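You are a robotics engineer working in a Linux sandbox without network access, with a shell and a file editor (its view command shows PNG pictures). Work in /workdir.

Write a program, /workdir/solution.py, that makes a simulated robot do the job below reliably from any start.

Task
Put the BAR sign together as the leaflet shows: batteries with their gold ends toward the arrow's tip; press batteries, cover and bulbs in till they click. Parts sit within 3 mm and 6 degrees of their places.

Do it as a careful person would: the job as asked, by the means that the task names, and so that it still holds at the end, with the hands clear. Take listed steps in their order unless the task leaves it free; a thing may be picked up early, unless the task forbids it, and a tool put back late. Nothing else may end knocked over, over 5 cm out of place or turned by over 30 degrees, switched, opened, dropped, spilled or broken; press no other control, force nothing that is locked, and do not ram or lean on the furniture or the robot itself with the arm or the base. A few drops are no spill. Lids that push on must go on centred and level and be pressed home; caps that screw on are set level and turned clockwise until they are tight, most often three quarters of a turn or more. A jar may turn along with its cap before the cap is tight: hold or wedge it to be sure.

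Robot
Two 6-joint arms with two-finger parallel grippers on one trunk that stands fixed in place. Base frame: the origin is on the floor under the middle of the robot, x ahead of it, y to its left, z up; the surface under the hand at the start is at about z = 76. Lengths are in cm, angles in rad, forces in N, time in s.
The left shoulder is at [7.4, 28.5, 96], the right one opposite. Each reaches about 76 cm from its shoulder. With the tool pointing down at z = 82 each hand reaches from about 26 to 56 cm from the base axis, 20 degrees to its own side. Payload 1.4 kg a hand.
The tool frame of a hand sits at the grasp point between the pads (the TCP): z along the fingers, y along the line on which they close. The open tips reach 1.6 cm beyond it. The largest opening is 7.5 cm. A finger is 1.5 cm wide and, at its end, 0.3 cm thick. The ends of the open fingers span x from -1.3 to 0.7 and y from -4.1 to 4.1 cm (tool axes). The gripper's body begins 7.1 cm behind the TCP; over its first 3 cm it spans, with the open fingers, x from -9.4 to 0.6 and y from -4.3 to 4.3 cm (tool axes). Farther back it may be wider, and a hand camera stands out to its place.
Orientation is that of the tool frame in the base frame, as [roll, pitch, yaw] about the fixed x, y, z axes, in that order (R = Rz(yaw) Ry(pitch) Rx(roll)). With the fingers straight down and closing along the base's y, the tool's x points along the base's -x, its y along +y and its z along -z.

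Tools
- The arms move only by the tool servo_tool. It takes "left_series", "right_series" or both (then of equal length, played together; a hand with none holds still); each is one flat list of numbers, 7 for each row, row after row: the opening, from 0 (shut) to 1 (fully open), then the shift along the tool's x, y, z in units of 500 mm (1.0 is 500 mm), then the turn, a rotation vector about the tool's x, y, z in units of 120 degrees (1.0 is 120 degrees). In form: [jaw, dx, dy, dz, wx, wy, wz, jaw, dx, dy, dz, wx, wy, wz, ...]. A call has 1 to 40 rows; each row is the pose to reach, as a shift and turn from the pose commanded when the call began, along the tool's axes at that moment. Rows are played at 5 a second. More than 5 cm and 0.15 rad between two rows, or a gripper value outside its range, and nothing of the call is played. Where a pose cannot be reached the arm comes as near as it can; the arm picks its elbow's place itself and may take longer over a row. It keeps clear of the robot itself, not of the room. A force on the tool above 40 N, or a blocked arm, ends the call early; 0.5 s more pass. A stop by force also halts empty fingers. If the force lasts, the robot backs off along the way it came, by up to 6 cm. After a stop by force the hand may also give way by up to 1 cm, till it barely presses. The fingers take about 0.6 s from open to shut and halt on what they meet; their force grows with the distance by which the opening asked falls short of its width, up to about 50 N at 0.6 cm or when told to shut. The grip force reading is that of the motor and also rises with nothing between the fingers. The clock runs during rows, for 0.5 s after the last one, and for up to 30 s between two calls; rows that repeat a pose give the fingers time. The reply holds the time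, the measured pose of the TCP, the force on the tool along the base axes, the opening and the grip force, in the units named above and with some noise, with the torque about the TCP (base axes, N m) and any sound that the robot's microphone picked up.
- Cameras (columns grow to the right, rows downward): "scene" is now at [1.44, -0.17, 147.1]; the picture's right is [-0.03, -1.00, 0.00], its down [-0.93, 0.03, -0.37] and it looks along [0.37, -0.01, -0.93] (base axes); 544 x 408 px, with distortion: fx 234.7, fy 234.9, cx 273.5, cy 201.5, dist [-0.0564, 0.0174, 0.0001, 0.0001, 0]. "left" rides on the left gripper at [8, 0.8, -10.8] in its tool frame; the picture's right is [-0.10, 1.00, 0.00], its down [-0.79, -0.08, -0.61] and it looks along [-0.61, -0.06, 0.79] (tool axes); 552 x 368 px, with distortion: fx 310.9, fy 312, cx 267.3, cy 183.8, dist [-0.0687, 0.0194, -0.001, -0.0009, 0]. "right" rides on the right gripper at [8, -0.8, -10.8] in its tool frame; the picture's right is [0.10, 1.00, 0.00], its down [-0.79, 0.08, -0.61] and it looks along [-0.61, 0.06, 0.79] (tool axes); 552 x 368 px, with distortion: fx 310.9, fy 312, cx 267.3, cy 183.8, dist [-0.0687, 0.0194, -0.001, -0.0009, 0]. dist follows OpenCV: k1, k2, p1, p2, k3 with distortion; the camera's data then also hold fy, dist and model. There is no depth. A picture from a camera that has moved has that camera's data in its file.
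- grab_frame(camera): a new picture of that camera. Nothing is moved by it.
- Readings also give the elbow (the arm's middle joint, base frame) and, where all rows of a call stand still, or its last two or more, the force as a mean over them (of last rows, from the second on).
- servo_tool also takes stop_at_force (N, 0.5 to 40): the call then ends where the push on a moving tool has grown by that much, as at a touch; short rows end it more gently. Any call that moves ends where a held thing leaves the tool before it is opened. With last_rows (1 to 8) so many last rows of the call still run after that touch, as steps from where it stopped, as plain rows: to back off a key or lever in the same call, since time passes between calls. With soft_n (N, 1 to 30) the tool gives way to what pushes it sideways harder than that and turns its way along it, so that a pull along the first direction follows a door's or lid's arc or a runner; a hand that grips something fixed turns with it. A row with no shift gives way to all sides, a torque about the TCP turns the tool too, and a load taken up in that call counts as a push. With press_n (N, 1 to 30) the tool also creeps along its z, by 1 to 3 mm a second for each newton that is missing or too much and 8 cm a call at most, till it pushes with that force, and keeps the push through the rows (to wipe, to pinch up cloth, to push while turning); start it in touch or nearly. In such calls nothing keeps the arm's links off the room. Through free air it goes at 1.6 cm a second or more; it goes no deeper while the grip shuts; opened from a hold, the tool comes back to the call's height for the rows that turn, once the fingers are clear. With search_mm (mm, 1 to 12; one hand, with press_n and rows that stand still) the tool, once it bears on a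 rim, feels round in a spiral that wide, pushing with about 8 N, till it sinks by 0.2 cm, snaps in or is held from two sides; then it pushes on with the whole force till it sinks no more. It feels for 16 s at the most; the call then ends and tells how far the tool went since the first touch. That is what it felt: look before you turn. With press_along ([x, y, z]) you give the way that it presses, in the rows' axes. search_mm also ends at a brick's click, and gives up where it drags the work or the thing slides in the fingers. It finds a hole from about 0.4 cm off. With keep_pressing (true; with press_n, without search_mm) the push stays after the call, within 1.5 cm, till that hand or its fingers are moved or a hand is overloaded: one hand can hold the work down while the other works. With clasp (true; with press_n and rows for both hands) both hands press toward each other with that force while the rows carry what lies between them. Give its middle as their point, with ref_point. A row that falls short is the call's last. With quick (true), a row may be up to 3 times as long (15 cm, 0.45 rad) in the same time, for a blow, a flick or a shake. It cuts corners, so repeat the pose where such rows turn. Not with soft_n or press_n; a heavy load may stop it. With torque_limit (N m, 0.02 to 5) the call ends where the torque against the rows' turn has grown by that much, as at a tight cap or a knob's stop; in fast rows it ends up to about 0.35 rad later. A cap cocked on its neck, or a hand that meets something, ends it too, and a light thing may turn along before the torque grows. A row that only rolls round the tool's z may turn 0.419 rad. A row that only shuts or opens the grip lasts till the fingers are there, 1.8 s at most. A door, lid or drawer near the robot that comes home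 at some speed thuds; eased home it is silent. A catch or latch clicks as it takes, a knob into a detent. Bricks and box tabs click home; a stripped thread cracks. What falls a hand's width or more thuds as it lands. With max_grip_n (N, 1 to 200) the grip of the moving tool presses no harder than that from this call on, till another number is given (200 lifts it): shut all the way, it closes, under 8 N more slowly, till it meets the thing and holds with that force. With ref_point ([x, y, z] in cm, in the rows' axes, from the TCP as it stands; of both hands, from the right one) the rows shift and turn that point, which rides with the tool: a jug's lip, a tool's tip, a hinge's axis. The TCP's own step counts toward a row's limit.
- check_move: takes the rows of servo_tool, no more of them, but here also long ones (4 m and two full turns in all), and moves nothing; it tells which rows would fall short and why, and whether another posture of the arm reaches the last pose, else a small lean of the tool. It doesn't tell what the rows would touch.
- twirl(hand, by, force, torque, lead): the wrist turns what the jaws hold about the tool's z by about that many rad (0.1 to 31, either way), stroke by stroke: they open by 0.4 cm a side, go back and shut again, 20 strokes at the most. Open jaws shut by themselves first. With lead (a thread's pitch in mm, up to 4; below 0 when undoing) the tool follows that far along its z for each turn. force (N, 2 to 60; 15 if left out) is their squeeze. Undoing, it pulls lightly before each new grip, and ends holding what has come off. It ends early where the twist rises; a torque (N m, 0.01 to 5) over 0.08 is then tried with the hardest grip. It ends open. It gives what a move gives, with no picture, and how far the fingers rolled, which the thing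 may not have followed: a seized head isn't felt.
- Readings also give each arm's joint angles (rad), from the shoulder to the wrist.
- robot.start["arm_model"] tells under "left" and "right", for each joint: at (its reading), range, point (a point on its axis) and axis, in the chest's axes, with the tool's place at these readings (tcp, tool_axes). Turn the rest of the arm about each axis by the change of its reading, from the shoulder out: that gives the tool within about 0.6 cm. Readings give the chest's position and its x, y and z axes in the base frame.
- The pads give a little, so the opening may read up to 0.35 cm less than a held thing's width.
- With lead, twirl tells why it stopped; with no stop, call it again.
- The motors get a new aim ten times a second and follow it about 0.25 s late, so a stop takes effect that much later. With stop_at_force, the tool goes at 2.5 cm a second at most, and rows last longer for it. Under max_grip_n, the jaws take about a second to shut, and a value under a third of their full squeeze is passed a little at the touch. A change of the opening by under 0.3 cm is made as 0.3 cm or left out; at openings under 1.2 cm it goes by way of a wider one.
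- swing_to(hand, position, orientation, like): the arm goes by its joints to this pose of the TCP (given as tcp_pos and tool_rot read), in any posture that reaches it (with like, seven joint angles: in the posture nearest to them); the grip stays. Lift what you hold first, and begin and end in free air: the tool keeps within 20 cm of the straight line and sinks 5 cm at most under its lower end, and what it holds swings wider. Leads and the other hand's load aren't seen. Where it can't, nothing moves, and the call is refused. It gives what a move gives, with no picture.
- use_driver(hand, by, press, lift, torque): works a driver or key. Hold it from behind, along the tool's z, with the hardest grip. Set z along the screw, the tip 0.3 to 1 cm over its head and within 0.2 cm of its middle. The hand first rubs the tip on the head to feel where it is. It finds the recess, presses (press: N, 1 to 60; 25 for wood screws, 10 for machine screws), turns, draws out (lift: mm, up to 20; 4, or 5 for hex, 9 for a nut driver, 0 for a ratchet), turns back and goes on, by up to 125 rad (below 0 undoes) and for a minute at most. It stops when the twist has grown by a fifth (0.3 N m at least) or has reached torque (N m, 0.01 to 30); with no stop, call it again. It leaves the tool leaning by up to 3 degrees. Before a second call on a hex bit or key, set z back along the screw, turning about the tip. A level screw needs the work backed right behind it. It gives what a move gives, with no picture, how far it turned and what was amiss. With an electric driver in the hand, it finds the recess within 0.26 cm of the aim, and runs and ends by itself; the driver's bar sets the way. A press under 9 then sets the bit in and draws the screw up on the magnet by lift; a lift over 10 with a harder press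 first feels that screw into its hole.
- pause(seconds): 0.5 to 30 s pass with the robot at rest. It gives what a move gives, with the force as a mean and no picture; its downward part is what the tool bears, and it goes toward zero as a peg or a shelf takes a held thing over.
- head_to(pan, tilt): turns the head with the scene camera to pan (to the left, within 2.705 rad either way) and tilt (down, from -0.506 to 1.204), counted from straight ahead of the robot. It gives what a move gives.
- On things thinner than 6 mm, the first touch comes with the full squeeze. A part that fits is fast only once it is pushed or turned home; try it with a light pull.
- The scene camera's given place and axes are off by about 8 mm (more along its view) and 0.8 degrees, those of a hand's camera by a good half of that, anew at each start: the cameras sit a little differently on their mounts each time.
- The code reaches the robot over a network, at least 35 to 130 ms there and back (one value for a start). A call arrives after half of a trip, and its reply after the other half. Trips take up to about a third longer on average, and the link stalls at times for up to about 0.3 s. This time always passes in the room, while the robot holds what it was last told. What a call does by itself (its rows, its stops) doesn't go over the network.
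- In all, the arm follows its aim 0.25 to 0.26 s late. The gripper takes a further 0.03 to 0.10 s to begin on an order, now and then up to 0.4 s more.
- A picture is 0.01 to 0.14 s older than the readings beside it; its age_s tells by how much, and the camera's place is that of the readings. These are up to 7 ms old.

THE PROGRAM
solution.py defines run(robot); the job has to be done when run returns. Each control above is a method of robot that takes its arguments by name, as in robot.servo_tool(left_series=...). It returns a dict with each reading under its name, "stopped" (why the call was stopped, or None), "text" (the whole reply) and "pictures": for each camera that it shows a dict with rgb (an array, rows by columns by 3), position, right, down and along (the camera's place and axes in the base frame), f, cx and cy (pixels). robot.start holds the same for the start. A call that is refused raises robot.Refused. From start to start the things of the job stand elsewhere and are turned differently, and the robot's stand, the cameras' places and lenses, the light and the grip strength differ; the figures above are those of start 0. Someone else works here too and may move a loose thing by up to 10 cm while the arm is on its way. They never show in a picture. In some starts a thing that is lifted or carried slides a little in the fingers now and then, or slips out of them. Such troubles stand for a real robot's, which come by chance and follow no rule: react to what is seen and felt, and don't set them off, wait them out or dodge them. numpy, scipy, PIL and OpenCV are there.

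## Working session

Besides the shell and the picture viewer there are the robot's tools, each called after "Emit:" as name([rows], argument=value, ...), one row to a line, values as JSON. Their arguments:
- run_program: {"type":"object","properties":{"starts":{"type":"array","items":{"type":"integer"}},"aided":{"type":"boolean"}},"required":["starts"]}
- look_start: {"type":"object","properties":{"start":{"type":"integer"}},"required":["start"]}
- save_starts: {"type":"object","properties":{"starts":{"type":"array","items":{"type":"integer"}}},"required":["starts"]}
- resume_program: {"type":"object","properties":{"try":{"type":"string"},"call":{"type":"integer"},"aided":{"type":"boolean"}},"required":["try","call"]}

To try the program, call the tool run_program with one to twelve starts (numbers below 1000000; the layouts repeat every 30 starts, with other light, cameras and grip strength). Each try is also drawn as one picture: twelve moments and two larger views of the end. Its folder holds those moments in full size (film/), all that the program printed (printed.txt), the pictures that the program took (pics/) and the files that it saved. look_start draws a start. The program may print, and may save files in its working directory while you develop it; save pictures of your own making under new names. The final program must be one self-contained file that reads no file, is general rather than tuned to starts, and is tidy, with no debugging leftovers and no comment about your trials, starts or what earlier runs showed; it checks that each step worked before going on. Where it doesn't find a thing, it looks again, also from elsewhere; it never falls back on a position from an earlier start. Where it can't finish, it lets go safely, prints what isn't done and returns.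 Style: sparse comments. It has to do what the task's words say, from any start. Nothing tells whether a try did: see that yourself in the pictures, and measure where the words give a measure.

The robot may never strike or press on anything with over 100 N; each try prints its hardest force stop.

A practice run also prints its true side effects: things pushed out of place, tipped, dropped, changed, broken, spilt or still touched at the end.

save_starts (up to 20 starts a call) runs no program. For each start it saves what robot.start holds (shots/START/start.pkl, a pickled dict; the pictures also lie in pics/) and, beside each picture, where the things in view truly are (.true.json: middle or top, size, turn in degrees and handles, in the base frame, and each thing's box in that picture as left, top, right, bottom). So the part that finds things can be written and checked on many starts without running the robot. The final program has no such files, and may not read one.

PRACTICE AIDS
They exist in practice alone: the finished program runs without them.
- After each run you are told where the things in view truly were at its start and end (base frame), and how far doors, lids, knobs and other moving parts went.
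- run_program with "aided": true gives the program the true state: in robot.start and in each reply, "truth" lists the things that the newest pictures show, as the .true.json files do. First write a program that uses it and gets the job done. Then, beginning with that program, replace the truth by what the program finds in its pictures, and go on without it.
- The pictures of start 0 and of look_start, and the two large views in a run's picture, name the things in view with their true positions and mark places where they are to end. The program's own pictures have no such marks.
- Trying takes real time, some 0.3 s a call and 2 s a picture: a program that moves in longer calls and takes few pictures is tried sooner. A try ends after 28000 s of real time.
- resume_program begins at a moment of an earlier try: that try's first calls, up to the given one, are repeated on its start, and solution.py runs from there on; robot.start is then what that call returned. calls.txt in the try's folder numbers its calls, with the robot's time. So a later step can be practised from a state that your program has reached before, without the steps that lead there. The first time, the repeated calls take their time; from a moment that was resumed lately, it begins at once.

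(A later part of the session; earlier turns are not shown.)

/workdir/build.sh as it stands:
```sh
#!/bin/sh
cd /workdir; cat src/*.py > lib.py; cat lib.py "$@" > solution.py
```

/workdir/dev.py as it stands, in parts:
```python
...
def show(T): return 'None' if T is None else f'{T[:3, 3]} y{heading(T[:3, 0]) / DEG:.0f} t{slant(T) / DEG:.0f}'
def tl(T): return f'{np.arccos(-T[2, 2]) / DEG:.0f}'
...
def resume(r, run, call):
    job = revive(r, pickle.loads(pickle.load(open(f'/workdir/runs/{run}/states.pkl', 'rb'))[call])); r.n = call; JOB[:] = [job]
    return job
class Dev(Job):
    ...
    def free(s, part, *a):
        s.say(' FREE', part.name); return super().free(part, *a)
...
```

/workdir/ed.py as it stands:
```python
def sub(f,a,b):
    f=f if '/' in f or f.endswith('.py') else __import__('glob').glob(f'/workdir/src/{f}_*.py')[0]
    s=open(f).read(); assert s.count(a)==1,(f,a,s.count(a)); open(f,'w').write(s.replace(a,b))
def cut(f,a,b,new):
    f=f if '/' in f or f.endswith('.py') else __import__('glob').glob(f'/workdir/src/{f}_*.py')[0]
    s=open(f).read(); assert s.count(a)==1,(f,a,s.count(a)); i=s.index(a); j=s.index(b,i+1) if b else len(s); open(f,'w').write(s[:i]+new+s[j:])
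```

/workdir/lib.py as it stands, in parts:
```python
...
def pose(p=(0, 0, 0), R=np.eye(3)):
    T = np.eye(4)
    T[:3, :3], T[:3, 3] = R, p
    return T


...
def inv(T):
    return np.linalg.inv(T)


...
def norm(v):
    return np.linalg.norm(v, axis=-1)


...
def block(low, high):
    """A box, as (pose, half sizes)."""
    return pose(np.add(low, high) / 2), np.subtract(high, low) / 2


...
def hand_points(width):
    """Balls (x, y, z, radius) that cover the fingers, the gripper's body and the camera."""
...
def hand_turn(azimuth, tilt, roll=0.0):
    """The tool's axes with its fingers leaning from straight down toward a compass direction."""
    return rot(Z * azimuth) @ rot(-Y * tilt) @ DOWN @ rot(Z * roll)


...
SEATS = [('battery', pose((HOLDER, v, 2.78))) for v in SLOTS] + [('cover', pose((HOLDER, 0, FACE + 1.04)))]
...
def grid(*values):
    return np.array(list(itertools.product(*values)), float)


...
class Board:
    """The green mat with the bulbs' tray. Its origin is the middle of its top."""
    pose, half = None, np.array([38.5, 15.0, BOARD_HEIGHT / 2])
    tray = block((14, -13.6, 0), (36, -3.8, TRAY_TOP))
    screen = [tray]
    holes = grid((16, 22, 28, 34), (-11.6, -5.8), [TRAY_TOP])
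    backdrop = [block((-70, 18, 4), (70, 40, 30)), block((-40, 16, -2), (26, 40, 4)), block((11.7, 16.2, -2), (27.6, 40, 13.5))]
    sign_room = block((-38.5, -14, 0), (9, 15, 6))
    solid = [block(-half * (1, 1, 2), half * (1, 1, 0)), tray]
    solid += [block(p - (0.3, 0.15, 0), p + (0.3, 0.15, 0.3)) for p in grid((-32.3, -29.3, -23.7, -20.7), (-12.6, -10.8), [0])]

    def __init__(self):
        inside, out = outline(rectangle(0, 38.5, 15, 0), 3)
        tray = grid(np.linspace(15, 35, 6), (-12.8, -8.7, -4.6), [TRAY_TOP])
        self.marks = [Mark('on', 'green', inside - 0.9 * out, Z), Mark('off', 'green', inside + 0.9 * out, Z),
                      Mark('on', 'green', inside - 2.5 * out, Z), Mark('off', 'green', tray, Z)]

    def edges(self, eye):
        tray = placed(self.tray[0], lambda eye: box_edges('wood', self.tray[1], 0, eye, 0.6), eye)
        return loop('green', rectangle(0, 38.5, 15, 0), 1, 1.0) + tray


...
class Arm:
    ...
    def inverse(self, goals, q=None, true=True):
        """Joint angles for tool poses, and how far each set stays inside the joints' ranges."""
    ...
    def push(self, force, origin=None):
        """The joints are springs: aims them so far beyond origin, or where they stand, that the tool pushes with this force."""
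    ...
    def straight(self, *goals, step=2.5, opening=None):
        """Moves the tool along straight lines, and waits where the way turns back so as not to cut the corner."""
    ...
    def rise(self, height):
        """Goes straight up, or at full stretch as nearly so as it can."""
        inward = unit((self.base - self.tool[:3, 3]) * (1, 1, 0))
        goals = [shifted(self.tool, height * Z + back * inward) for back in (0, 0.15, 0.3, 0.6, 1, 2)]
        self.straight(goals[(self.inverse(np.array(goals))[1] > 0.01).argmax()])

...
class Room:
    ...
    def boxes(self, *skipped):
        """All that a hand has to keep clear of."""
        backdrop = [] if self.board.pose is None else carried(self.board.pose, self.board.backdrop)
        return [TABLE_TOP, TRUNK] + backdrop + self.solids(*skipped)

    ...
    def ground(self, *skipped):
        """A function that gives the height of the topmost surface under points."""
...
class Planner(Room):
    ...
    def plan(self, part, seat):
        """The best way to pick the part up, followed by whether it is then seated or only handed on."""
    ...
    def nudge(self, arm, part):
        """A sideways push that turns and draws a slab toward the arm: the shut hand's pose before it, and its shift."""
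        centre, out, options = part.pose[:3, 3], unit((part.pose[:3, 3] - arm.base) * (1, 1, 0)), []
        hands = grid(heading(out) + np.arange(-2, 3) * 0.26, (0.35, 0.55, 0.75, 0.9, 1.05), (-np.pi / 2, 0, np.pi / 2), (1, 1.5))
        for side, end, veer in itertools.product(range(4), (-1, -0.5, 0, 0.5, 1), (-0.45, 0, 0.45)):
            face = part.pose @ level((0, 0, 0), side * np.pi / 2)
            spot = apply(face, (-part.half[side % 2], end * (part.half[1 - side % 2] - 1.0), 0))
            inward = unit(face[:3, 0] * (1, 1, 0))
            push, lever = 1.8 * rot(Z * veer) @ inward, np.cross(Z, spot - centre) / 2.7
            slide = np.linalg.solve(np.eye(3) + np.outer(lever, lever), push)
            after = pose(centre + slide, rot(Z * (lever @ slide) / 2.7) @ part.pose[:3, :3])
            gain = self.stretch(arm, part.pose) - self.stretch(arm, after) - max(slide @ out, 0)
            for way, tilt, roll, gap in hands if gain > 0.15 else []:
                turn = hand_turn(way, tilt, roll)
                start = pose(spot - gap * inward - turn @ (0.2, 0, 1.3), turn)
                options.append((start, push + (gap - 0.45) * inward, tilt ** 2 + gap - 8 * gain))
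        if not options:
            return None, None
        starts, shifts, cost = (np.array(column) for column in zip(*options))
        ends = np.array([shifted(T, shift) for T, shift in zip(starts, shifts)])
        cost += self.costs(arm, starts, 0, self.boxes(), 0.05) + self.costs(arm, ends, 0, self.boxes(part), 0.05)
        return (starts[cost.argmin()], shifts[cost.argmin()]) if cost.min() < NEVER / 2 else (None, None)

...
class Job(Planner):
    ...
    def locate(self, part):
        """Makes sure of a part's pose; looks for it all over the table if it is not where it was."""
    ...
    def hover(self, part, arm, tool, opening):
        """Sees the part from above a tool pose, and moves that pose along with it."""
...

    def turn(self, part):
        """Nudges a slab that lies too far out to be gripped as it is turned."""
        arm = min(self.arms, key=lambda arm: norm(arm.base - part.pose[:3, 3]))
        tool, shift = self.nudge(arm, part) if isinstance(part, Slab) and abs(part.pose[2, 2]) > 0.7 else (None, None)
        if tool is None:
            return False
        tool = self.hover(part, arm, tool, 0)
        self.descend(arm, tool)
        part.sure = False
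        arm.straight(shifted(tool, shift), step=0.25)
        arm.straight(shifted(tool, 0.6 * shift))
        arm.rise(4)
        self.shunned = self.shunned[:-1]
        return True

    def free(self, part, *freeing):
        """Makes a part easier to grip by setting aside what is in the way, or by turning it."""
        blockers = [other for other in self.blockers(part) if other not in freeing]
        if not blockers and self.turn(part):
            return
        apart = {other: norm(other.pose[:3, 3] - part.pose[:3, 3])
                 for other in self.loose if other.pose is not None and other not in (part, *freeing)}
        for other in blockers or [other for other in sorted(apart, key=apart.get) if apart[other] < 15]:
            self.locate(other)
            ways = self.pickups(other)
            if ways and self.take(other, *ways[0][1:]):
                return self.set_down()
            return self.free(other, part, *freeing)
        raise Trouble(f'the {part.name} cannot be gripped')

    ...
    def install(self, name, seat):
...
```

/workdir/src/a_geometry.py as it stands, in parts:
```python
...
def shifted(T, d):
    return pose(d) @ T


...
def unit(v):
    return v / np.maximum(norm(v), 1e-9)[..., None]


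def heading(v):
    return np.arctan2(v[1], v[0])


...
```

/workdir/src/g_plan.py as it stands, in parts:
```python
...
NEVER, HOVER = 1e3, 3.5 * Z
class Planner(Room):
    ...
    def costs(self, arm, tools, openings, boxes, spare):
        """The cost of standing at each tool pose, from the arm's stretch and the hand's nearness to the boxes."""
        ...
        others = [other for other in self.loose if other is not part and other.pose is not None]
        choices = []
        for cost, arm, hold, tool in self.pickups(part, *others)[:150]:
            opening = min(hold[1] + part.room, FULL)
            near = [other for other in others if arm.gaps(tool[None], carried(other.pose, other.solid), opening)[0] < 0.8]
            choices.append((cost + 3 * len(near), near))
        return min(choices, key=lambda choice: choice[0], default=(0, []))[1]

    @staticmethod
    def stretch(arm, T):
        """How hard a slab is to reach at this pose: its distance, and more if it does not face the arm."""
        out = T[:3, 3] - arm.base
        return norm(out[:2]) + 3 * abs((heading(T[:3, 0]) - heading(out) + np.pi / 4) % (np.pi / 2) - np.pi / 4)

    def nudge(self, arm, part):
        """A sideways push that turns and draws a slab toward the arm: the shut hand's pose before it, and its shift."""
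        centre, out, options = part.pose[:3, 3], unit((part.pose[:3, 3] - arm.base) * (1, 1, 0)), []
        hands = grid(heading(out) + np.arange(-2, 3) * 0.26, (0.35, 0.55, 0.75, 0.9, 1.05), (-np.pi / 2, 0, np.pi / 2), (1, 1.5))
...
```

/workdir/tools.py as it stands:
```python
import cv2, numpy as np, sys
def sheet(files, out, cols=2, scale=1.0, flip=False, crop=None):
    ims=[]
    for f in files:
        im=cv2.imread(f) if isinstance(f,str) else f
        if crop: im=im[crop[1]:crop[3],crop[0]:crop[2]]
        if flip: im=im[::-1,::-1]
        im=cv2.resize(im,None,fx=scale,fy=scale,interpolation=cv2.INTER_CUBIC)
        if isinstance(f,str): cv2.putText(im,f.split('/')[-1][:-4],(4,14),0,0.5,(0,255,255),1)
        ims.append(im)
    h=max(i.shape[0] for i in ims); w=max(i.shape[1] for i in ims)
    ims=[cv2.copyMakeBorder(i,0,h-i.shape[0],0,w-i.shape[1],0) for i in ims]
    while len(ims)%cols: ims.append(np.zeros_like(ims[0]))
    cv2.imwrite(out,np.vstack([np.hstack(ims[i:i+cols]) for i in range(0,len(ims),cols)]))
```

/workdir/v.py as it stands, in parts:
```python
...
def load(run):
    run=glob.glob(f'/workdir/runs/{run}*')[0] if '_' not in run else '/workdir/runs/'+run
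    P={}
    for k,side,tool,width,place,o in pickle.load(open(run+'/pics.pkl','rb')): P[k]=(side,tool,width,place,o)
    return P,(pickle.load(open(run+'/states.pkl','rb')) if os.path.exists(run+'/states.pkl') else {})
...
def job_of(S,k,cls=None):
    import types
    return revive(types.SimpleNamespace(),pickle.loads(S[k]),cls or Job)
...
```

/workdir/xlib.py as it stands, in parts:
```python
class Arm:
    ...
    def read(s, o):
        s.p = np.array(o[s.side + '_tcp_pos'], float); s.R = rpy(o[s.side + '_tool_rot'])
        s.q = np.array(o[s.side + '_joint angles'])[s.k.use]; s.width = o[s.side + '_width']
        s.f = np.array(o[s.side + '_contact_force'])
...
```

```bash
cd /workdir && python3 - <<'E'
from ed import *
sub('d',"""    backdrop = [block((-70, 18, 4), (70, 40, 30)), block((-40, 16, -2), (26, 40, 4)), block((11.7, 16.2, -2), (27.6, 40, 13.5))]
""","""    backdrop = [block((-70, 18, 4), (70, 40, 30)), block((-40, 16, -2), (26, 40, 4)),
                block((11.7, 16.2, -2), (27.6, 40, 7)), block((11, 15.2, 7), (28.4, 40, 18))]
""")
sub('g',"""(-np.pi / 2, 0, np.pi / 2), (1, 1.5))""","""(-np.pi / 2, 0, np.pi / 2), (1, 1.5, 2))""")
sub('g',"""end * (part.half[1 - side % 2] - 1.0), 0))""","""end * (part.half[1 - side % 2] - 1.0), 0.3))""")
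E
./build.sh; cat > q6.py <<'E'
from v import *
import time,re
new=Board.backdrop
old=[block((-70, 18, 4), (70, 40, 30)), block((-40, 16, -2), (26, 40, 4)), block((11.7, 16.2, -2), (27.6, 40, 13.5))]
for d in sorted(glob.glob('runs/03[125]_start*'))+['runs/040_start64']:
    run=d[5:]; txt=open(d+'/out.txt').read()
    S=pickle.load(open(d+'/states.pkl','rb'))
    for k,name in re.findall(r'^(\d+)  plan (cover|tile .)',txt,re.M):
        k=int(k)
        if k not in S: continue
        job=job_of(S,k); job.shunned=()
        part=[p for p in job.parts if p.name==name][0]
        if part.pose is None or (inv(job.board.pose)@part.pose)[1,3]<7: continue
        seat=dict(SEATS)[name]; res=[]
        for Board.backdrop in (old,new):
            w=job.plan(part,seat); res.append(w and (round(float(w[0]),1),w[1].side[0],tl(w[3])))
        extra=''
        if res[1] is None:
            arm=min(job.arms,key=lambda arm: norm(arm.base-part.pose[:3,3])); T,sh=job.nudge(arm,part); extra=None if T is None else (T[:3,3],tl(T),T[:3,0],sh)
        print(run,k,name,(inv(job.board.pose)@part.pose)[:3,3],res,extra,flush=True)
E
python3 q6.py
```

```text
031_start31 79 cover [33.44 16.59  0.62] [(21.2, 'r', '47'), (21.3, 'r', '47')] 
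031_start31 95 cover [36.7  23.7  -0.33] [None, None] None
031_start31 111 cover [36.7  23.7  -0.33] [None, None] None
031_start31 127 cover [36.7  23.7  -0.33] [None, None] None
031_start31 143 cover [36.7  23.7  -0.33] [None, None] None
031_start31 159 cover [36.7  23.7  -0.33] [None, None] None
031_start31 173 cover [36.7  23.7  -0.33] [None, None] None
031_start31 187 cover [36.7  23.7  -0.33] [None, None] None
031_start31 201 cover [36.7  23.7  -0.33] [None, None] None
031_start31 215 cover [36.7  23.7  -0.33] [None, None] None
031_start31 229 cover [36.7  23.7  -0.33] [None, None] None
031_start31 243 cover [36.7  23.7  -0.33] [None, None] None
031_start31 257 cover [36.7  23.7  -0.33] [None, None] None
031_start31 271 cover [36.7  23.7  -0.33] [None, None] None
031_start31 285 cover [36.7  23.7  -0.33] [None, None] None
031_start31 299 cover [36.7  23.7  -0.33] [None, None] None
031_start31 313 cover [36.7  23.7  -0.33] [None, None] None
031_start31 327 cover [36.7  23.7  -0.33] [None, None] None
031_start32 83 cover [35.34 14.14  0.84] [(10.7, 'r', '44'), (10.7, 'r', '44')] 
031_start35 97 cover [38.78  9.61  0.84] [(18.4, 'r', '53'), (18.4, 'r', '53')] 
031_start35 135 tile B [22.27 10.74  1.  ] [(38.3, 'r', '50'), (38.3, 'r', '50')] 
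031_start35 146 tile B [22.28 10.62  0.72] [(40.8, 'r', '49'), (40.8, 'r', '49')] 
031_start35 162 tile B [22.28 10.62  0.72] [(13.2, 'r', '45'), (13.2, 'r', '45')] 
031_start36 86 cover [36.68 14.77  0.61] [(12.9, 'r', '45'), (12.9, 'r', '45')] 
031_start38 87 cover [33.55 16.04  0.87] [(23.5, 'r', '52'), (23.5, 'r', '52')] 
031_start38 127 tile B [15.23 10.86  0.95] [(12.0, 'r', '50'), (12.0, 'r', '50')] 
031_start42 83 cover [34.72 12.97  0.75] [(14.7, 'r', '49'), (14.7, 'r', '49')] 
031_start42 156 tile A [14.57 11.05  0.74] [(14.8, 'r', '49'), (14.8, 'r', '49')] 
031_start46 83 cover [36.41 13.33  0.67] [(15.4, 'r', '51'), (15.4, 'r', '51')] 
031_start48 85 cover [32.98 15.84  0.91] [None, None] (array([ 77.24, -39.41,  79.21]), '52', array([ 0.31,  0.95, -0.  ]), array([-2.31,  2.31,  0.  ]))
031_start48 95 cover [32.71 16.14  0.79] [None, None] (array([ 77.58, -39.14,  79.09]), '52', array([ 0.31,  0.95, -0.  ]), array([-2.32,  2.3 ,  0.  ]))
031_start48 110 cover [31.83 16.4   0.82] [(26.9, 'r', '52'), (26.9, 'r', '52')] 
031_start48 112 cover [31.61 16.48  0.75] [None, None] (array([ 77.84, -38.03,  78.81]), '60', array([ 0.04,  1.  , -0.  ]), array([-1.96,  2.62,  0.  ]))
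031_start48 121 cover [31.46 16.5   0.8 ] [None, None] (array([ 77.05, -38.28,  79.06]), '60', array([ 0.03,  1.  , -0.  ]), array([-1.99,  2.59,  0.  ]))
031_start48 193 tile A [18.4   9.26  0.93] [(22.6, 'r', '35'), (22.6, 'r', '35')] 
032_start30 86 cover [35.64 10.45  0.93] [(9.4, 'r', '40'), (9.4, 'r', '40')] 
032_start33 87 cover [38.99  9.69  0.86] [(11.0, 'r', '53'), (11.0, 'r', '53')] 
032_start33 170 tile A [23.32 10.2   0.86] [(17.9, 'r', '35'), (17.9, 'r', '35')] 
032_start33 204 tile R [30.32 10.43  0.8 ] [(18.7, 'r', '35'), (18.7, 'r', '35')] 
032_start34 84 cover [34.02 15.25  1.14] [None, None] (array([ 71.02, -34.43,  79.4 ]), '52', array([-0.15, -0.99, -0.  ]), array([-2.06, -1.87,  0.  ]))
032_start34 99 cover [34.16 15.34  1.  ] [None, None] (array([ 71.21, -34.83,  79.4 ]), '43', array([ 0.11, -0.99, -0.  ]), array([-2.07, -1.86,  0.  ]))
032_start34 114 cover [34.17 15.32  1.09] [None, None] (array([ 71.19, -34.84,  79.48]), '43', array([ 0.11, -0.99, -0.  ]), array([-2.07, -1.86,  0.  ]))
032_start34 131 cover [34.12 15.35  0.99] [None, None] (array([ 71.21, -34.78,  79.39]), '43', array([ 0.11, -0.99, -0.  ]), array([-2.07, -1.86,  0.  ]))
032_start34 146 cover [34.17 15.37  1.02] [None, None] (array([ 71.23, -34.84,  79.42]), '43', array([ 0.11, -0.99, -0.  ]), array([-2.07, -1.86,  0.  ]))
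032_start34 161 cover [34.2  15.38  1.  ] [None, None] (array([ 71.24, -34.87,  79.4 ]), '43', array([ 0.11, -0.99, -0.  ]), array([-2.07, -1.86,  0.  ]))
032_start34 176 cover [34.14 15.35  1.05] [None, None] (array([ 71.21, -34.81,  79.45]), '43', array([ 0.11, -0.99, -0.  ]), array([-2.07, -1.86,  0.  ]))
032_start34 191 cover [34.11 15.35  1.06] [None, None] (array([ 71.2 , -34.77,  79.47]), '43', array([ 0.11, -0.99, -0.  ]), array([-2.07, -1.86,  0.  ]))
032_start37 96 cover [31.49 10.79  1.07] [None, None] (array([ 76.06, -45.08,  79.3 ]), '52', array([ 0.44,  0.9 , -0.  ]), array([-2.85, -0.02,  0.  ]))
032_start37 112 cover [31.49 10.79  1.07] [(16.1, 'r', '43'), (16.1, 'r', '43')] 
032_start37 150 tile B [23.25 10.17  0.94] [(21.5, 'r', '50'), (21.5, 'r', '50')] 
032_start39 122 cover [29.97  9.78  1.13] [(15.9, 'r', '49'), (15.9, 'r', '49')] 
032_start39 191 tile A [20.44 10.49  0.96] [(22.8, 'r', '35'), (22.8, 'r', '35')] 
032_start40 90 cover [25.77  9.73  0.93] [(27.2, 'r', '35'), (27.2, 'r', '35')] 
032_start40 108 cover [25.77  9.73  0.93] [(12.9, 'r', '45'), (12.9, 'r', '45')] 
032_start41 115 cover [26.4   9.36  1.08] [(17.3, 'r', '35'), (17.3, 'r', '35')] 
032_start41 184 tile A [17.11 10.3   1.01] [(18.1, 'r', '50'), (18.1, 'r', '50')] 
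032_start43 81 cover [35.55  9.39  0.82] [(9.6, 'r', '30'), (9.6, 'r', '30')] 
032_start43 152 tile A [25.27 11.5   0.69] [(10.9, 'r', '35'), (11.5, 'r', '35')] 
032_start44 103 cover [31.39 10.85  1.01] [None, None] (array([ 75.96, -42.76,  79.32]), '52', array([ 0.08, -1.  , -0.  ]), array([-3.35, -0.05,  0.  ]))
032_start44 119 cover [31.39 10.85  1.01] [(15.4, 'r', '45'), (15.4, 'r', '45')] 
032_start45 241 cover [33.46 11.28  1.02] [(14.7, 'r', '50'), (14.7, 'r', '50')] 
032_start45 315 tile A [19.02 10.69  1.  ] [(15.3, 'r', '49'), (15.3, 'r', '49')] 
032_start47 84 cover [37.74  7.75  0.95] [(10.6, 'r', '29'), (10.6, 'r', '29')] 
032_start47 155 tile A [20.36  9.35  0.72] [(13.4, 'r', '30'), (13.4, 'r', '30')] 
032_start49 89 cover [32.46 13.8   0.97] [(18.0, 'r', '44'), (18.1, 'r', '44')] 
032_start49 158 tile A [16.83 10.42  0.94] [(15.7, 'r', '50'), (15.7, 'r', '50')] 
035_start60 94 cover [35.67 10.49  0.81] [(9.5, 'r', '41'), (9.5, 'r', '41')] 
035_start61 81 cover [33.61 16.31  0.65] [(23.7, 'r', '48'), (24.5, 'r', '48')] 
035_start61 83 cover [33.38 17.06  0.74] [None, None] (array([ 78.83, -38.19,  78.43]), '60', array([ 0.05,  1.  , -0.  ]), array([-0.61,  2.23,  0.  ]))
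035_start61 97 cover [33.38 17.06  0.74] [(19.1, 'r', '54'), (19.6, 'r', '54')] 
035_start61 172 tile A [13.78 12.16  0.97] [(16.3, 'r', '50'), (16.3, 'r', '50')] 
035_start62 83 cover [35.38 14.3   0.73] [(10.5, 'r', '46'), (10.5, 'r', '46')] 
035_start64 85 cover [33.84 15.6   1.26] [None, None] (array([ 69.58, -43.2 ,  79.61]), '52', array([ 0.12,  0.99, -0.  ]), array([1.46, 2.45, 0.  ]))
035_start64 99 cover [33.84 15.6   1.26] [(17.3, 'r', '51'), None] (array([ 69.58, -43.2 ,  79.61]), '52', array([ 0.12,  0.99, -0.  ]), array([1.46, 2.45, 0.  ]))
035_start64 110 cover [33.95 15.58  1.23] [(17.0, 'r', '51'), None] (array([ 71.29, -32.89,  79.47]), '52', array([ 0.14, -0.99, -0.  ]), array([-2.04, -1.89,  0.  ]))
035_start64 121 cover [33.97 15.64  1.18] [(18.4, 'r', '51'), None] (array([ 71.35, -32.91,  79.43]), '52', array([ 0.14, -0.99, -0.  ]), array([-2.04, -1.89,  0.  ]))
035_start64 132 cover [33.96 15.61  1.28] [(17.0, 'r', '51'), None] (array([ 71.32, -32.89,  79.53]), '52', array([ 0.14, -0.99, -0.  ]), array([-2.04, -1.89,  0.  ]))
035_start64 143 cover [33.97 15.59  1.31] [(17.3, 'r', '51'), None] (array([ 71.31, -32.91,  79.56]), '52', array([ 0.14, -0.99, -0.  ]), array([-2.05, -1.89,  0.  ]))
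035_start65 85 cover [38.91  9.57  0.88] [(18.4, 'r', '53'), (18.4, 'r', '53')] 
035_start65 123 tile B [22.47 10.69  1.03] [None, None] (array([ 75.67, -30.12,  79.33]), '52', array([-0.01, -1.  , -0.  ]), array([-3.34, -0.21,  0.  ]))
035_start65 139 tile B [22.47 10.69  1.03] [(13.2, 'r', '45'), (13.2, 'r', '45')] 
035_start66 86 cover [36.45 14.79  0.63] [(12.8, 'r', '45'), (12.8, 'r', '45')] 
035_start68 108 cover [33.53 15.81  0.78] [(23.8, 'r', '52'), (23.8, 'r', '52')] 
035_start68 148 tile B [15.21 10.68  0.95] [(12.1, 'r', '50'), (12.1, 'r', '50')] 
035_start69 102 cover [29.99  9.76  1.02] [(16.0, 'r', '50'), (16.0, 'r', '50')] 
035_start69 171 tile A [20.43 10.5   0.9 ] [(24.1, 'r', '35'), (24.1, 'r', '35')] 
035_start75 86 cover [33.57 11.22  0.98] [(14.8, 'r', '50'), (14.8, 'r', '50')] 
035_start75 158 tile A [19.21 10.61  0.96] [(15.7, 'r', '49'), (15.7, 'r', '49')] 
035_start78 101 cover [32.89 15.39  0.9 ] [None, None] (array([ 75.65, -37.72,  79.22]), '52', array([ 0.29,  0.96, -0.  ]), array([-2.35,  2.27,  0.  ]))
035_start78 115 cover [32.89 15.39  0.9 ] [(30.9, 'r', '56'), (30.9, 'r', '56')] 
035_start78 117 cover [32.86 15.52  0.83] [None, None] (array([ 75.67, -37.96,  78.94]), '60', array([ 0.03,  1.  , -0.  ]), array([-2.35,  2.27,  0.  ]))
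035_start78 125 cover [32.85 15.56  0.68] [None, None] (array([ 75.68, -37.96,  78.85]), '60', array([ 0.03,  1.  , -0.  ]), array([-2.33,  2.29,  0.  ]))
035_start78 199 tile A [18.32  8.92  0.85] [(21.0, 'r', '34'), (21.0, 'r', '34')] 
040_start64 99 cover [33.84 15.6   1.26] [(17.3, 'r', '51'), None] (array([ 69.58, -43.2 ,  79.61]), '52', array([ 0.12,  0.99, -0.  ]), array([1.46, 2.45, 0.  ]))
040_start64 110 cover [33.96 15.58  1.26] [(17.3, 'r', '51'), None] (array([ 71.29, -32.89,  79.5 ]), '52', array([ 0.14, -0.99, -0.  ]), array([-2.04, -1.89,  0.  ]))
040_start64 123 cover [33.96 15.61  1.22] [(17.6, 'r', '51'), None] (array([ 71.34, -32.89,  79.46]), '52', array([ 0.14, -0.99, -0.  ]), array([-2.05, -1.88,  0.  ]))
040_start64 134 cover [33.97 15.58  1.24] [(17.3, 'r', '51'), None] (array([ 71.3 , -32.9 ,  79.49]), '52', array([ 0.14, -0.99, -0.  ]), array([-2.05, -1.89,  0.  ]))
040_start64 147 cover [33.98 15.69  1.13] [(18.5, 'r', '51'), None] (array([ 71.4 , -32.92,  79.38]), '52', array([ 0.14, -0.99, -0.  ]), array([-2.04, -1.89,  0.  ]))
040_start64 164 cover [33.92 15.59  1.21] [(17.9, 'r', '51'), None] (array([ 71.31, -32.86,  79.46]), '52', array([ 0.14, -0.99, -0.  ]), array([-2.05, -1.89,  0.  ]))
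040_start64 179 cover [33.94 15.58  1.27] [(17.2, 'r', '51'), None] (array([ 71.29, -32.88,  79.52]), '52', array([ 0.14, -0.99, -0.  ]), array([-2.04, -1.89,  0.  ]))
040_start64 192 cover [34.02 15.69  1.11] [(19.6, 'r', '51'), None] (array([ 71.41, -32.96,  79.36]), '52', array([ 0.14, -0.99, -0.  ]), array([-2.05, -1.89,  0.  ]))
040_start64 209 cover [33.95 15.61  1.23] [(16.9, 'r', '51'), None] (array([ 71.32, -32.88,  79.49]), '52', array([ 0.14, -0.99, -0.  ]), array([-2.04, -1.89,  0.  ]))
040_start64 222 cover [34.03 15.61  1.25] [(17.9, 'r', '51'), None] (array([ 71.33, -32.96,  79.49]), '52', array([ 0.14, -0.99, -0.  ]), array([-2.04, -1.89,  0.  ]))
```

```bash
cd /workdir && grep -n "ADVANCE cover" runs/032_start34/out.txt | head -2; awk '/ADVANCE cover/{f=1} f' runs/032_start34/out.txt | grep -v "AUDIT\|board\|REVIEW\|spot tile" | head -50 | cut -c1-150; tail -3 runs/032_start34/out.txt | cut -c1-200
```

```text
35:78 ADVANCE cover [-13.27   0.  ] t 139 real 171
47:93 ADVANCE cover [-13.27   0.  ] t 169 real 198
78 ADVANCE cover [-13.27   0.  ] t 139 real 171
80  spot cover 82/1.00 [ 71.   -39.92  78.34] y59 t16 T[71.0, -39.7, 78.1] y59 t15
84  plan cover 19.8 right tilt 46 span 7.0 direct False
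86  spot cover 75/0.91 [ 70.56 -39.17  78.87] y59 t15 T[71.0, -39.7, 78.1] y59 t15
88  spot cover 78/0.95 [ 70.62 -39.34  78.82] y59 t15 T[71.0, -39.7, 78.1] y59 t15
90   landed [ 0.69 -0.2   2.31]
Trying again: a finger met something.
93 ADVANCE cover [-13.27   0.  ] t 169 real 198
95  spot cover 74/1.00 [ 71.08 -40.07  78.2 ] y-122 t16 T[71.0, -39.7, 78.1] y59 t15
99  plan cover 24.3 right tilt 46 span 7.0 direct False
101  spot cover 78/0.95 [ 70.39 -39.13  78.8 ] y-121 t15 T[71.0, -39.7, 78.1] y59 t15
103  spot cover 78/0.95 [ 70.63 -39.49  78.73] y-121 t15 T[71.0, -39.7, 78.1] y59 t15
105   landed [0.48 0.02 2.25]
Trying again: a finger met something.
108 ADVANCE cover [-13.27   0.  ] t 200 real 225
110  spot cover 82/1.00 [ 71.06 -40.08  78.29] y-122 t16 T[71.0, -39.7, 78.1] y59 t15
114  plan cover 27.6 right tilt 46 span 7.0 direct False
116  spot cover 77/0.94 [ 70.5  -39.09  78.9 ] y-121 t15 T[71.0, -39.7, 78.1] y59 t15
118  spot cover 74/0.90 [ 70.62 -39.38  78.74] y-121 t15 T[71.0, -39.7, 78.1] y59 t15
120  spot cover 77/0.94 [ 70.53 -39.13  78.89] y-122 t15 T[71.0, -39.7, 78.1] y59 t15
122   landed [ 0.83 -0.64  3.  ]
Trying again: a finger met something.
125 ADVANCE cover [-13.27   0.  ] t 231 real 253
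127  spot cover 79/1.00 [ 71.1  -40.02  78.19] y-122 t16 T[71.0, -39.7, 78.1] y59 t15
131  plan cover 28.3 right tilt 46 span 7.0 direct False
133  spot cover 76/0.93 [ 70.5  -39.05  78.91] y-121 t15 T[71.0, -39.7, 78.1] y59 t15
135  spot cover 77/0.94 [ 70.65 -39.43  78.75] y-121 t15 T[71.0, -39.7, 78.1] y59 t15
137   landed [ 0.46 -0.34  1.97]
Trying again: a finger met something.
140 ADVANCE cover [-13.27   0.  ] t 262 real 279
142  spot cover 78/0.99 [ 71.11 -40.07  78.22] y-122 t16 T[71.0, -39.7, 78.1] y59 t15
146  plan cover 31.0 right tilt 46 span 7.0 direct False
148  spot cover 75/0.91 [ 70.47 -39.05  78.92] y-121 t15 T[71.0, -39.7, 78.1] y59 t15
150  spot cover 76/0.93 [ 70.67 -39.28  78.83] y-121 t15 T[71.0, -39.7, 78.1] y59 t15
152   landed [ 0.62 -0.39  3.32]
Trying again: a finger met something.
155 ADVANCE cover [-13.27   0.  ] t 292 real 304
157  spot cover 74/1.00 [ 71.12 -40.1   78.2 ] y-122 t16 T[71.0, -39.7, 78.1] y59 t15
161  plan cover 32.3 right tilt 46 span 7.0 direct False
163  spot cover 75/0.91 [ 70.5  -39.11  78.88] y-121 t15 T[71.0, -39.7, 78.1] y59 t15
165  spot cover 74/0.90 [ 70.84 -39.44  78.67] y-120 t15 T[71.0, -39.7, 78.1] y59 t15
167   landed [ 0.41 -0.13  1.46]
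Trying again: a finger met something.
170 ADVANCE cover [-13.27   0.  ] t 323 real 331
172  spot cover 80/0.99 [ 71.09 -40.05  78.25] y-122 t16 T[71.0, -39.7, 78.1] y59 t15
176  plan cover 35.4 right tilt 46 span 7.0 direct False
178  spot cover 74/0.90 [ 70.51 -39.05  78.93] y-121 t15 T[71.0, -39.7, 78.1] y59 t15
180  spot cover 79/0.96 [ 70.64 -39.39  78.8 ] y-121 t15 T[71.0, -39.7, 78.1] y59 t15
182   landed [ 0.7  -0.12  2.74]
Trying again: a finger met something.
598 board [56.13 -5.73 77.2 ] y-91 t0 sign [56.82 14.92 77.2 ] y-90 t0
598 AUDIT [0.4  0.4  0.85 0.95 0.83 0.89 0.95 0.97 0.96 0.94 0.96 0.94 0.96 0.95]
The sign is assembled.
```

```bash
cd /workdir && for r in 031_start48 032_start37 032_start44 035_start61 035_start65 035_start78; do echo == $r; grep -B2 -A7 "TURN" runs/$r/out.txt | grep "TURN\|plan\|spot cover\|spot tile B\|landed\|Trying" | cut -c1-130 | head -14; done
```

```text
== 031_start48
85  plan cover None
85  TURN cover
88  spot cover 40/1.00 [ 77.36 -33.7   77.99] y121 t14 T[76.2, -33.4, 78.1] y-59 t15
90   landed [ 0.03 -0.04 -0.35]
95  spot cover 71/0.87 [ 77.61 -32.82  78.02] y113 t13 T[76.7, -32.2, 78.0] y-66 t14
95  plan cover None
97  spot tile B 128/0.92 [ 63.01 -38.09  78.12] y-129 t0 T[62.1, -37.7, 78.2] y-129 t0
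112  plan cover None
112  TURN cover
114  spot cover 40/1.00 [ 77.71 -32.45  78.  ] y114 t14 T[76.7, -32.2, 78.0] y-66 t14
115   landed [-0.04 -0.    0.12]
121  spot cover 74/0.90 [ 78.3  -31.86  77.75] y101 t12 T[77.3, -31.4, 77.8] y-79 t13
121  plan cover 21.8 right tilt 53 span 6.8 direct False
123  spot cover 67/0.82 [ 78.24 -31.76  77.81] y101 t14 T[77.3, -31.4, 77.8] y-79 t13
== 032_start37
== 032_start44
== 035_start61
== 035_start65
== 035_start78
117  plan cover None
117  TURN cover
119  spot cover 50/1.00 [ 75.55 -32.24  77.88] y-58 t15 T[76.2, -33.4, 78.1] y-59 t15
120   landed [0.06 0.03 0.12]
125  spot cover 81/0.99 [ 75.79 -31.16  77.99] y-66 t14 T[76.7, -32.2, 78.0] y-67 t14
125  plan cover 25.9 right tilt 51 span 7.0 direct False
127  spot cover 73/0.89 [ 75.89 -31.17  77.95] y-65 t13 T[76.7, -32.2, 78.0] y-67 t14
128   landed [-0.16  0.02 -0.19]
```

```bash
cd /workdir && cp -r src src_bak_041 && python3 - <<'E'
from ed import *
import re
g=open('src/g_plan.py').read()
i=g.index('    @staticmethod\n    def stretch')
g=g[:i]+'''    def drag(self, arm, part):
        """The shut hand's pose on a slab's top, and the shift that draws the slab toward the arm over free ground."""
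        out = unit((part.pose[:3, 3] - arm.base) * (1, 1, 0))
        up = part.pose[:3, 2] * np.sign(part.pose[2, 2])
        spot = part.pose[:3, 3] + part.half[2] * up - 0.8 * (out - (out @ up) * up)
        tips, options = hand_points(0)[:16, :3], []
        for way, tilt, roll in grid(heading(out) + np.arange(-2, 3) * 0.26, np.arange(2, 10) * 0.12, np.arange(4) * np.pi / 2):
            turn = hand_turn(way, tilt, roll)
            options.append((pose(spot - turn @ tips[(tips @ turn[2]).argmin()], turn), tilt ** 2))
        starts, cost = (np.array(column) for column in zip(*options))
        cost += self.costs(arm, starts, 0, self.boxes(part), 0.05)
        shift = -3 * out
        cost += self.costs(arm, shifted(starts, shift), 0, self.boxes(part), 0.05)
        return (starts[cost.argmin()], shift) if cost.min() < NEVER / 2 else (None, None)
'''
open('src/g_plan.py','w').write(g)
cut('h','    def turn(self, part):','    def free(self, part','''    def turn(self, part):
        """Draws in a slab that lies too far out to be gripped, with the fingertips on its top."""
        arm = min(self.arms, key=lambda arm: norm(arm.base - part.pose[:3, 3]))
        tool, shift = self.drag(arm, part) if isinstance(part, Slab) and abs(part.pose[2, 2]) > 0.7 else (None, None)
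        if tool is None:
            return False
        tool = self.hover(part, arm, tool, 0)
        part.sure = False
        arm.straight(shifted(tool, 0.5 * Z), tool, step=0.8)
        for share in (0, 0, 0.5, 1):
            arm.push(-6 * Z, arm.inverse(shifted(tool, share * shift)[None], arm.q)[0][0])
        arm.rise(4)
        return True

''')
E
grep -n "def shifted" -A6 src/a_geometry.py; cat > xr.py <<'E'
def main(r):
    job = resume(r, '035_start64', 99); r.loud = True
    part = job.parts[2]
    job.turn(part)
    job.locate(part)
    print(show(part.pose))
    r.loud = False
    job.install(*SEATS[2])
E
./build.sh dev.py xr.py; cat > q4.py <<'E'
from v import *
P,S=load('035_start64'); job=job_of(S,99); T,sh=job.drag(job.arms[1],job.parts[2]); print(T,tl(T),sh)
E
python3 q4.py
```

```text
61:def shifted(T, d):
62-    return pose(d) @ T
63-
64-
65-def norm(v):
66-    return np.linalg.norm(v, axis=-1)
67-
[[ -0.12  -0.66   0.74  69.89]
 [ -0.99   0.08  -0.09 -38.07]
 [  0.    -0.74  -0.67  80.92]
 [  0.     0.     0.     1.  ]] 48 [-2.98  0.36  0.  ]
```

Emit:
resume_program(try="035_start64", call=99, aided=true)

```text
start 64: the program ran to its end; ended at 438 s after 188 calls; force stops 0; side effects: none; picture: runs/042_start64/film.png
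truly, at the start (base frame, cm): cream letter tile middle [57.1, -20.1, 78.2], turned -66.0 degrees; yellow letter tile middle [58.2, -30.6, 78.2], turned 88.0 degrees; teal letter tile middle [57.5, -43.5, 78.2], turned 173.0 degrees; yellow globe bulb middle [43.9, -21.5, 79.9], turned -90.0 degrees; yellow globe bulb middle [49.7, -21.5, 79.9], turned -90.0 degrees; white globe bulb middle [43.9, -33.5, 79.9], turned -90.0 degrees; white globe bulb middle [49.7, -33.5, 79.9], turned -90.0 degrees; yellow globe bulb middle [49.7, -27.5, 79.9], turned -90.0 degrees; yellow globe bulb middle [49.7, -39.5, 79.9], turned -90.0 degrees; white globe bulb middle [43.9, -39.5, 79.9], turned -90.0 degrees; yellow globe bulb middle [43.9, -27.5, 79.9], turned -90.0 degrees; battery middle [42.2, 10.6, 77.9], turned -99.0 degrees; battery middle [40.7, 29.3, 77.9], turned -168.0 degrees; battery cover middle [71.0, -39.7, 78.2], turned 59.0 degrees; blunt pencil middle [42.5, -65.1, 76.4], turned -91.0 degrees; blunt pencil middle [44.7, -65.1, 76.4], turned -90.0 degrees
truly, at the end (base frame, cm): cream letter tile middle [57.1, -20.1, 78.2], turned -66.0 degrees; yellow letter tile middle [34.4, -47.6, 77.0], turned 0.0 degrees; teal letter tile middle [57.5, -43.5, 78.2], turned 173.0 degrees; yellow globe bulb middle [43.9, -21.5, 79.9], turned -90.0 degrees; yellow globe bulb middle [49.7, -21.5, 79.9], turned -90.0 degrees; white globe bulb middle [43.9, -33.5, 79.9], turned -90.0 degrees; white globe bulb middle [49.7, -33.5, 79.9], turned -90.0 degrees; yellow globe bulb middle [49.7, -27.5, 79.9], turned -90.0 degrees; yellow globe bulb middle [49.7, -39.5, 79.9], turned -90.0 degrees; white globe bulb middle [43.9, -39.5, 79.9], turned -90.0 degrees; yellow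 globe bulb middle [43.9, -27.5, 79.9], turned -90.0 degrees; battery middle [54.5, 28.4, 79.9], turned -91.0 degrees; battery middle [57.5, 28.4, 79.9], turned -90.0 degrees; battery cover middle [71.4, -39.8, 78.1], turned 58.0 degrees; coin sorter crank middle [80.0, -35.7, 83.3], turned to -0.0 degrees (shut 0.0, open 360.0); coin tube rack middle [74.5, -25.0, 80.4], slid to -0.0 (shut 0.0, open 4.0)
truly, parts that move: coin sorter crank turns from 0 (shut) to 360 (open) degrees: -0 at the start, -0 to -0 on the way, -0 at the end; coin tube rack slides from 0 (shut) to 40 (open) mm: -0 at the start, -0 to -0 on the way, -0 at the end
EXC    job.install(*SEATS[2])
    ~~~~~~~~~~~^^^^^^^^^^^
  File "solution.py", line 1872, in install
    raise Trouble(f'the {name} is not in its place')
<run_path>.Trouble: the cover is not in its place
```

```bash
cd /workdir && cut -c1-170 runs/042_start64/out.txt | head -60
```

```text
99  TURN cover
    100 servo r 30  [ 69.75 -39.91  82.82] F [-12.2   0.9   0.5] w 0.0  
101  spot cover 80/0.98 [ 71.6  -38.38  78.21] y59 t15 T[71.0, -39.7, 78.1] y59 t15
    102 servo r 7  [ 70.04 -40.37  79.08] F [-2.7  1.   1.2] w 0.0  
    103 servo r 8  [ 69.84 -40.28  78.82] F [-4.3  0.3  6.9] w 0.0  
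    104 servo r 3  [ 69.84 -40.29  78.84] F [-1.6  0.6  6.2] w 0.0  
    105 servo r 4  [ 68.69 -40.17  78.73] F [ 3.8 -0.4  3.6] w 0.0  
    106 servo r 4  [ 67.33 -40.02  78.72] F [ 4.3 -1.3  4. ] w 0.0  
    107 servo r 5  [ 67.31 -40.13  82.82] F [-5.1  1.7 -1.9] w 0.0  
    108 servo r 5  [ 65.51 -39.06  84.96] F [-5.7 -0.6 -1.3] w 7.51  
109  spot cover 82/1.00 [ 71.38 -38.07  78.54] y59 t15 T[71.0, -39.7, 78.1] y59 t15
[ 71.38 -38.07  78.54] y59 t15
109 ADVANCE cover [-13.27   0.  ] t 189 real 41
109  plan cover None
109  FREE cover
109  TURN cover
111  spot cover 81/0.99 [ 71.62 -38.44  78.25] y59 t15 T[71.0, -39.7, 78.1] y59 t15
117 ADVANCE cover [-13.27   0.  ] t 201 real 74
119  spot cover 82/1.00 [ 71.45 -38.17  78.43] y59 t15 T[71.0, -39.7, 78.1] y59 t15
119  plan cover None
119  FREE cover
119  TURN cover
121  spot cover 82/1.00 [ 71.66 -38.32  78.25] y59 t15 T[71.0, -39.7, 78.1] y59 t15
127 ADVANCE cover [-13.27   0.  ] t 215 real 109
129  spot cover 82/1.00 [ 71.4  -38.23  78.48] y59 t15 T[71.0, -39.7, 78.1] y59 t15
129  plan cover None
129  FREE cover
129  TURN cover
131  spot cover 82/1.00 [ 71.61 -38.46  78.25] y59 t15 T[71.0, -39.7, 78.1] y59 t15
137 ADVANCE cover [-13.27   0.  ] t 229 real 142
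139  spot cover 82/1.00 [ 71.44 -38.17  78.46] y59 t15 T[71.1, -39.7, 78.1] y59 t15
139  plan cover None
139  FREE cover
139  TURN cover
141  spot cover 81/0.99 [ 71.66 -38.34  78.24] y59 t15 T[71.1, -39.7, 78.1] y59 t15
147 ADVANCE cover [-13.27   0.  ] t 243 real 175
149  spot cover 82/1.00 [ 71.43 -38.28  78.46] y59 t15 T[71.1, -39.7, 78.1] y59 t15
149  plan cover None
149  FREE cover
149  TURN cover
151  spot cover 82/1.00 [ 71.7  -38.47  78.22] y58 t15 T[71.1, -39.7, 78.1] y59 t15
157 ADVANCE cover [-13.27   0.  ] t 257 real 208
159  spot cover 81/0.99 [ 71.4  -38.08  78.57] y59 t15 T[71.1, -39.7, 78.1] y59 t15
159  plan cover None
159  FREE cover
159  TURN cover
161  spot cover 80/0.98 [ 71.71 -38.29  78.32] y59 t15 T[71.1, -39.7, 78.1] y59 t15
167 ADVANCE cover [-13.27   0.  ] t 271 real 245
169  spot cover 82/1.00 [ 71.51 -38.16  78.44] y59 t15 T[71.1, -39.7, 78.1] y58 t15
169  plan cover None
169  FREE cover
169  TURN cover
171  spot cover 82/1.00 [ 71.75 -38.35  78.26] y58 t15 T[71.1, -39.7, 78.1] y58 t15
177 ADVANCE cover [-13.27   0.  ] t 285 real 280
179  spot cover 80/0.98 [ 71.48 -38.1   78.52] y59 t14 T[71.2, -39.8, 78.1] y58 t15
179  plan cover None
179  FREE cover
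179  TURN cover
181  spot cover 80/0.98 [ 71.76 -38.27  78.19] y58 t14 T[71.2, -39.8, 78.1] y58 t15
187 ADVANCE cover [-13.27   0.  ] t 299 real 314
```

```bash
cd /workdir && ls -d src_bak* runs/04* && rm -rf src && cp -r src_bak_041 src && diff -r src_bak_039 src | cut -c1-200; cat > xr.py <<'E'
def main(r):
    job = resume(r, '035_start64', 99)
    job.install(*SEATS[2])
E
./build.sh dev.py xr.py
```

```text
runs/040_start64
runs/041_start64
runs/042_start64
src_bak_030
src_bak_034
src_bak_039
src_bak_041
diff -r src_bak_039/d_kit.py src/d_kit.py
56c56,57
<     backdrop = [block((-70, 18, 4), (70, 40, 30)), block((-40, 16, -2), (26, 40, 4)), block((11.7, 16.2, -2), (27.6, 40, 13.5))]
---
>     backdrop = [block((-70, 18, 4), (70, 40, 30)), block((-40, 16, -2), (26, 40, 4)),
>                 block((11.7, 16.2, -2), (27.6, 40, 7)), block((11, 15.2, 7), (28.4, 40, 18))]
diff -r src_bak_039/f_room.py src/f_room.py
195c195,196
<             if match > 0.5 and (hull[:, 2] - ground(hull)).min() < 0.8 and fit.pose[2, 3] > ground(fit.pose[:3, 3]) - 1.5:
---
>             afloat = (hull[:, 2] - ground(hull)).min() > 0.8 + 0.6 * part.sure
>             if match > 0.5 and not afloat and fit.pose[2, 3] > ground(fit.pose[:3, 3]) - 1.5:
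diff -r src_bak_039/g_plan.py src/g_plan.py
48c48,51
<         """Cost and tool pose of picking the part up where it lies, for each hold."""
---
>         """Cost and tool pose of picking the part up, for each hold. If it seems to lie too low, so does all around it."""
>         lowest = min(apply(part.pose, part.hull), key=lambda point: point[2])
>         sunk = self.ground(*self.loose)(lowest) - lowest[2]
>         boxes = carried(pose(-sunk * Z), boxes) if 0 < sunk < 0.7 else boxes
141c144
<         hands = grid(heading(out) + np.arange(-2, 3) * 0.26, (0.35, 0.55, 0.75, 0.9, 1.05), (-np.pi / 2, 0, np.pi / 2), (1, 1.5))
---
>         hands = grid(heading(out) + np.arange(-2, 3) * 0.26, (0.35, 0.55, 0.75, 0.9, 1.05), (-np.pi / 2, 0, np.pi / 2), (1, 1.5, 2))
144c147
<             spot = apply(face, (-part.half[side % 2], end * (part.half[1 - side % 2] - 1.0), 0))
---
>             spot = apply(face, (-part.half[side % 2], end * (part.half[1 - side % 2] - 1.0), 0.3))
diff -r src_bak_039/h_job.py src/h_job.py
90a91
>             self.shunned += (tool,)
109c110
<     def descend(self, arm, tool):
---
>     def descend(self, arm, tool, up=Z):
111c112
<         arm.straight(shifted(tool, 2.8 * Z), shifted(tool, 0.5 * Z), shifted(tool, 0.25 * Z), tool, step=0.8)
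---
>         arm.straight(*(shifted(tool, height * up) for height in (2.8, 0.5, 0.25, 0)), step=0.8)
122c123
<         self.descend(arm, tool)
---
>         self.descend(arm, tool, Z - tool[2, 1] * tool[:3, 1])  # in the fingers' own plane, so that they pass the part
321c322
<         return norm(off[3:]) < 0.3 and norm(off[:3]) < 5 * DEG
---
>         return norm(off[3:]) < 0.4 and norm(off[:3]) < 4.5 * DEG
```

Emit:
resume_program(try="035_start64", call=99, aided=true)

```text
start 64: the program ran to its end; ended at 674 s after 192 calls; force stops 0; side effects: none; picture: runs/043_start64/film.png
truly, at the start (base frame, cm): cream letter tile middle [57.1, -20.1, 78.2], turned -66.0 degrees; yellow letter tile middle [58.2, -30.6, 78.2], turned 88.0 degrees; teal letter tile middle [57.5, -43.5, 78.2], turned 173.0 degrees; yellow globe bulb middle [43.9, -21.5, 79.9], turned -90.0 degrees; yellow globe bulb middle [49.7, -21.5, 79.9], turned -90.0 degrees; white globe bulb middle [43.9, -33.5, 79.9], turned -90.0 degrees; white globe bulb middle [49.7, -33.5, 79.9], turned -90.0 degrees; yellow globe bulb middle [49.7, -27.5, 79.9], turned -90.0 degrees; yellow globe bulb middle [49.7, -39.5, 79.9], turned -90.0 degrees; white globe bulb middle [43.9, -39.5, 79.9], turned -90.0 degrees; yellow globe bulb middle [43.9, -27.5, 79.9], turned -90.0 degrees; battery middle [42.2, 10.6, 77.9], turned -99.0 degrees; battery middle [40.7, 29.3, 77.9], turned -168.0 degrees; battery cover middle [71.0, -39.7, 78.2], turned 59.0 degrees; blunt pencil middle [42.5, -65.1, 76.4], turned -91.0 degrees; blunt pencil middle [44.7, -65.1, 76.4], turned -90.0 degrees
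truly, at the end (base frame, cm): cream letter tile middle [57.1, -20.1, 78.2], turned -66.0 degrees; yellow letter tile middle [34.4, -47.6, 77.0], turned 0.0 degrees; teal letter tile middle [57.5, -43.5, 78.2], turned 173.0 degrees; yellow globe bulb middle [43.9, -21.5, 79.9], turned -90.0 degrees; yellow globe bulb middle [49.7, -21.5, 79.9], turned -90.0 degrees; white globe bulb middle [43.9, -33.5, 79.9], turned -90.0 degrees; white globe bulb middle [49.7, -33.5, 79.9], turned -90.0 degrees; yellow globe bulb middle [49.7, -27.5, 79.9], turned -90.0 degrees; yellow globe bulb middle [49.7, -39.5, 79.9], turned -90.0 degrees; white globe bulb middle [43.9, -39.5, 79.9], turned -90.0 degrees; yellow globe bulb middle [43.9, -27.5, 79.9], turned -90.0 degrees; battery middle [54.5, 28.4, 79.9], turned -91.0 degrees; battery middle [57.5, 28.4, 79.9], turned -90.0 degrees; battery cover middle [72.8, -34.9, 77.7], turned 86.0 degrees; coin sorter crank middle [79.4, -35.2, 83.3], turned to -0.3 degrees (shut 0.0, open 360.0); coin tube rack middle [74.5, -24.2, 80.4], slid to 0.0 (shut 0.0, open 4.0)
truly, parts that move: coin sorter crank turns from 0 (shut) to 360 (open) degrees: -0 at the start, -0.3 to -0 on the way, -0.3 at the end; coin tube rack slides from 0 (shut) to 40 (open) mm: -0 at the start, -0 to -0 on the way, 0 at the end
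EXC    job.install(*SEATS[2])
    ~~~~~~~~~~~^^^^^^^^^^^
  File "solution.py", line 1888, in install
    raise Trouble(f'the {name} is not in its place')
<run_path>.Trouble: the cover is not in its place
```

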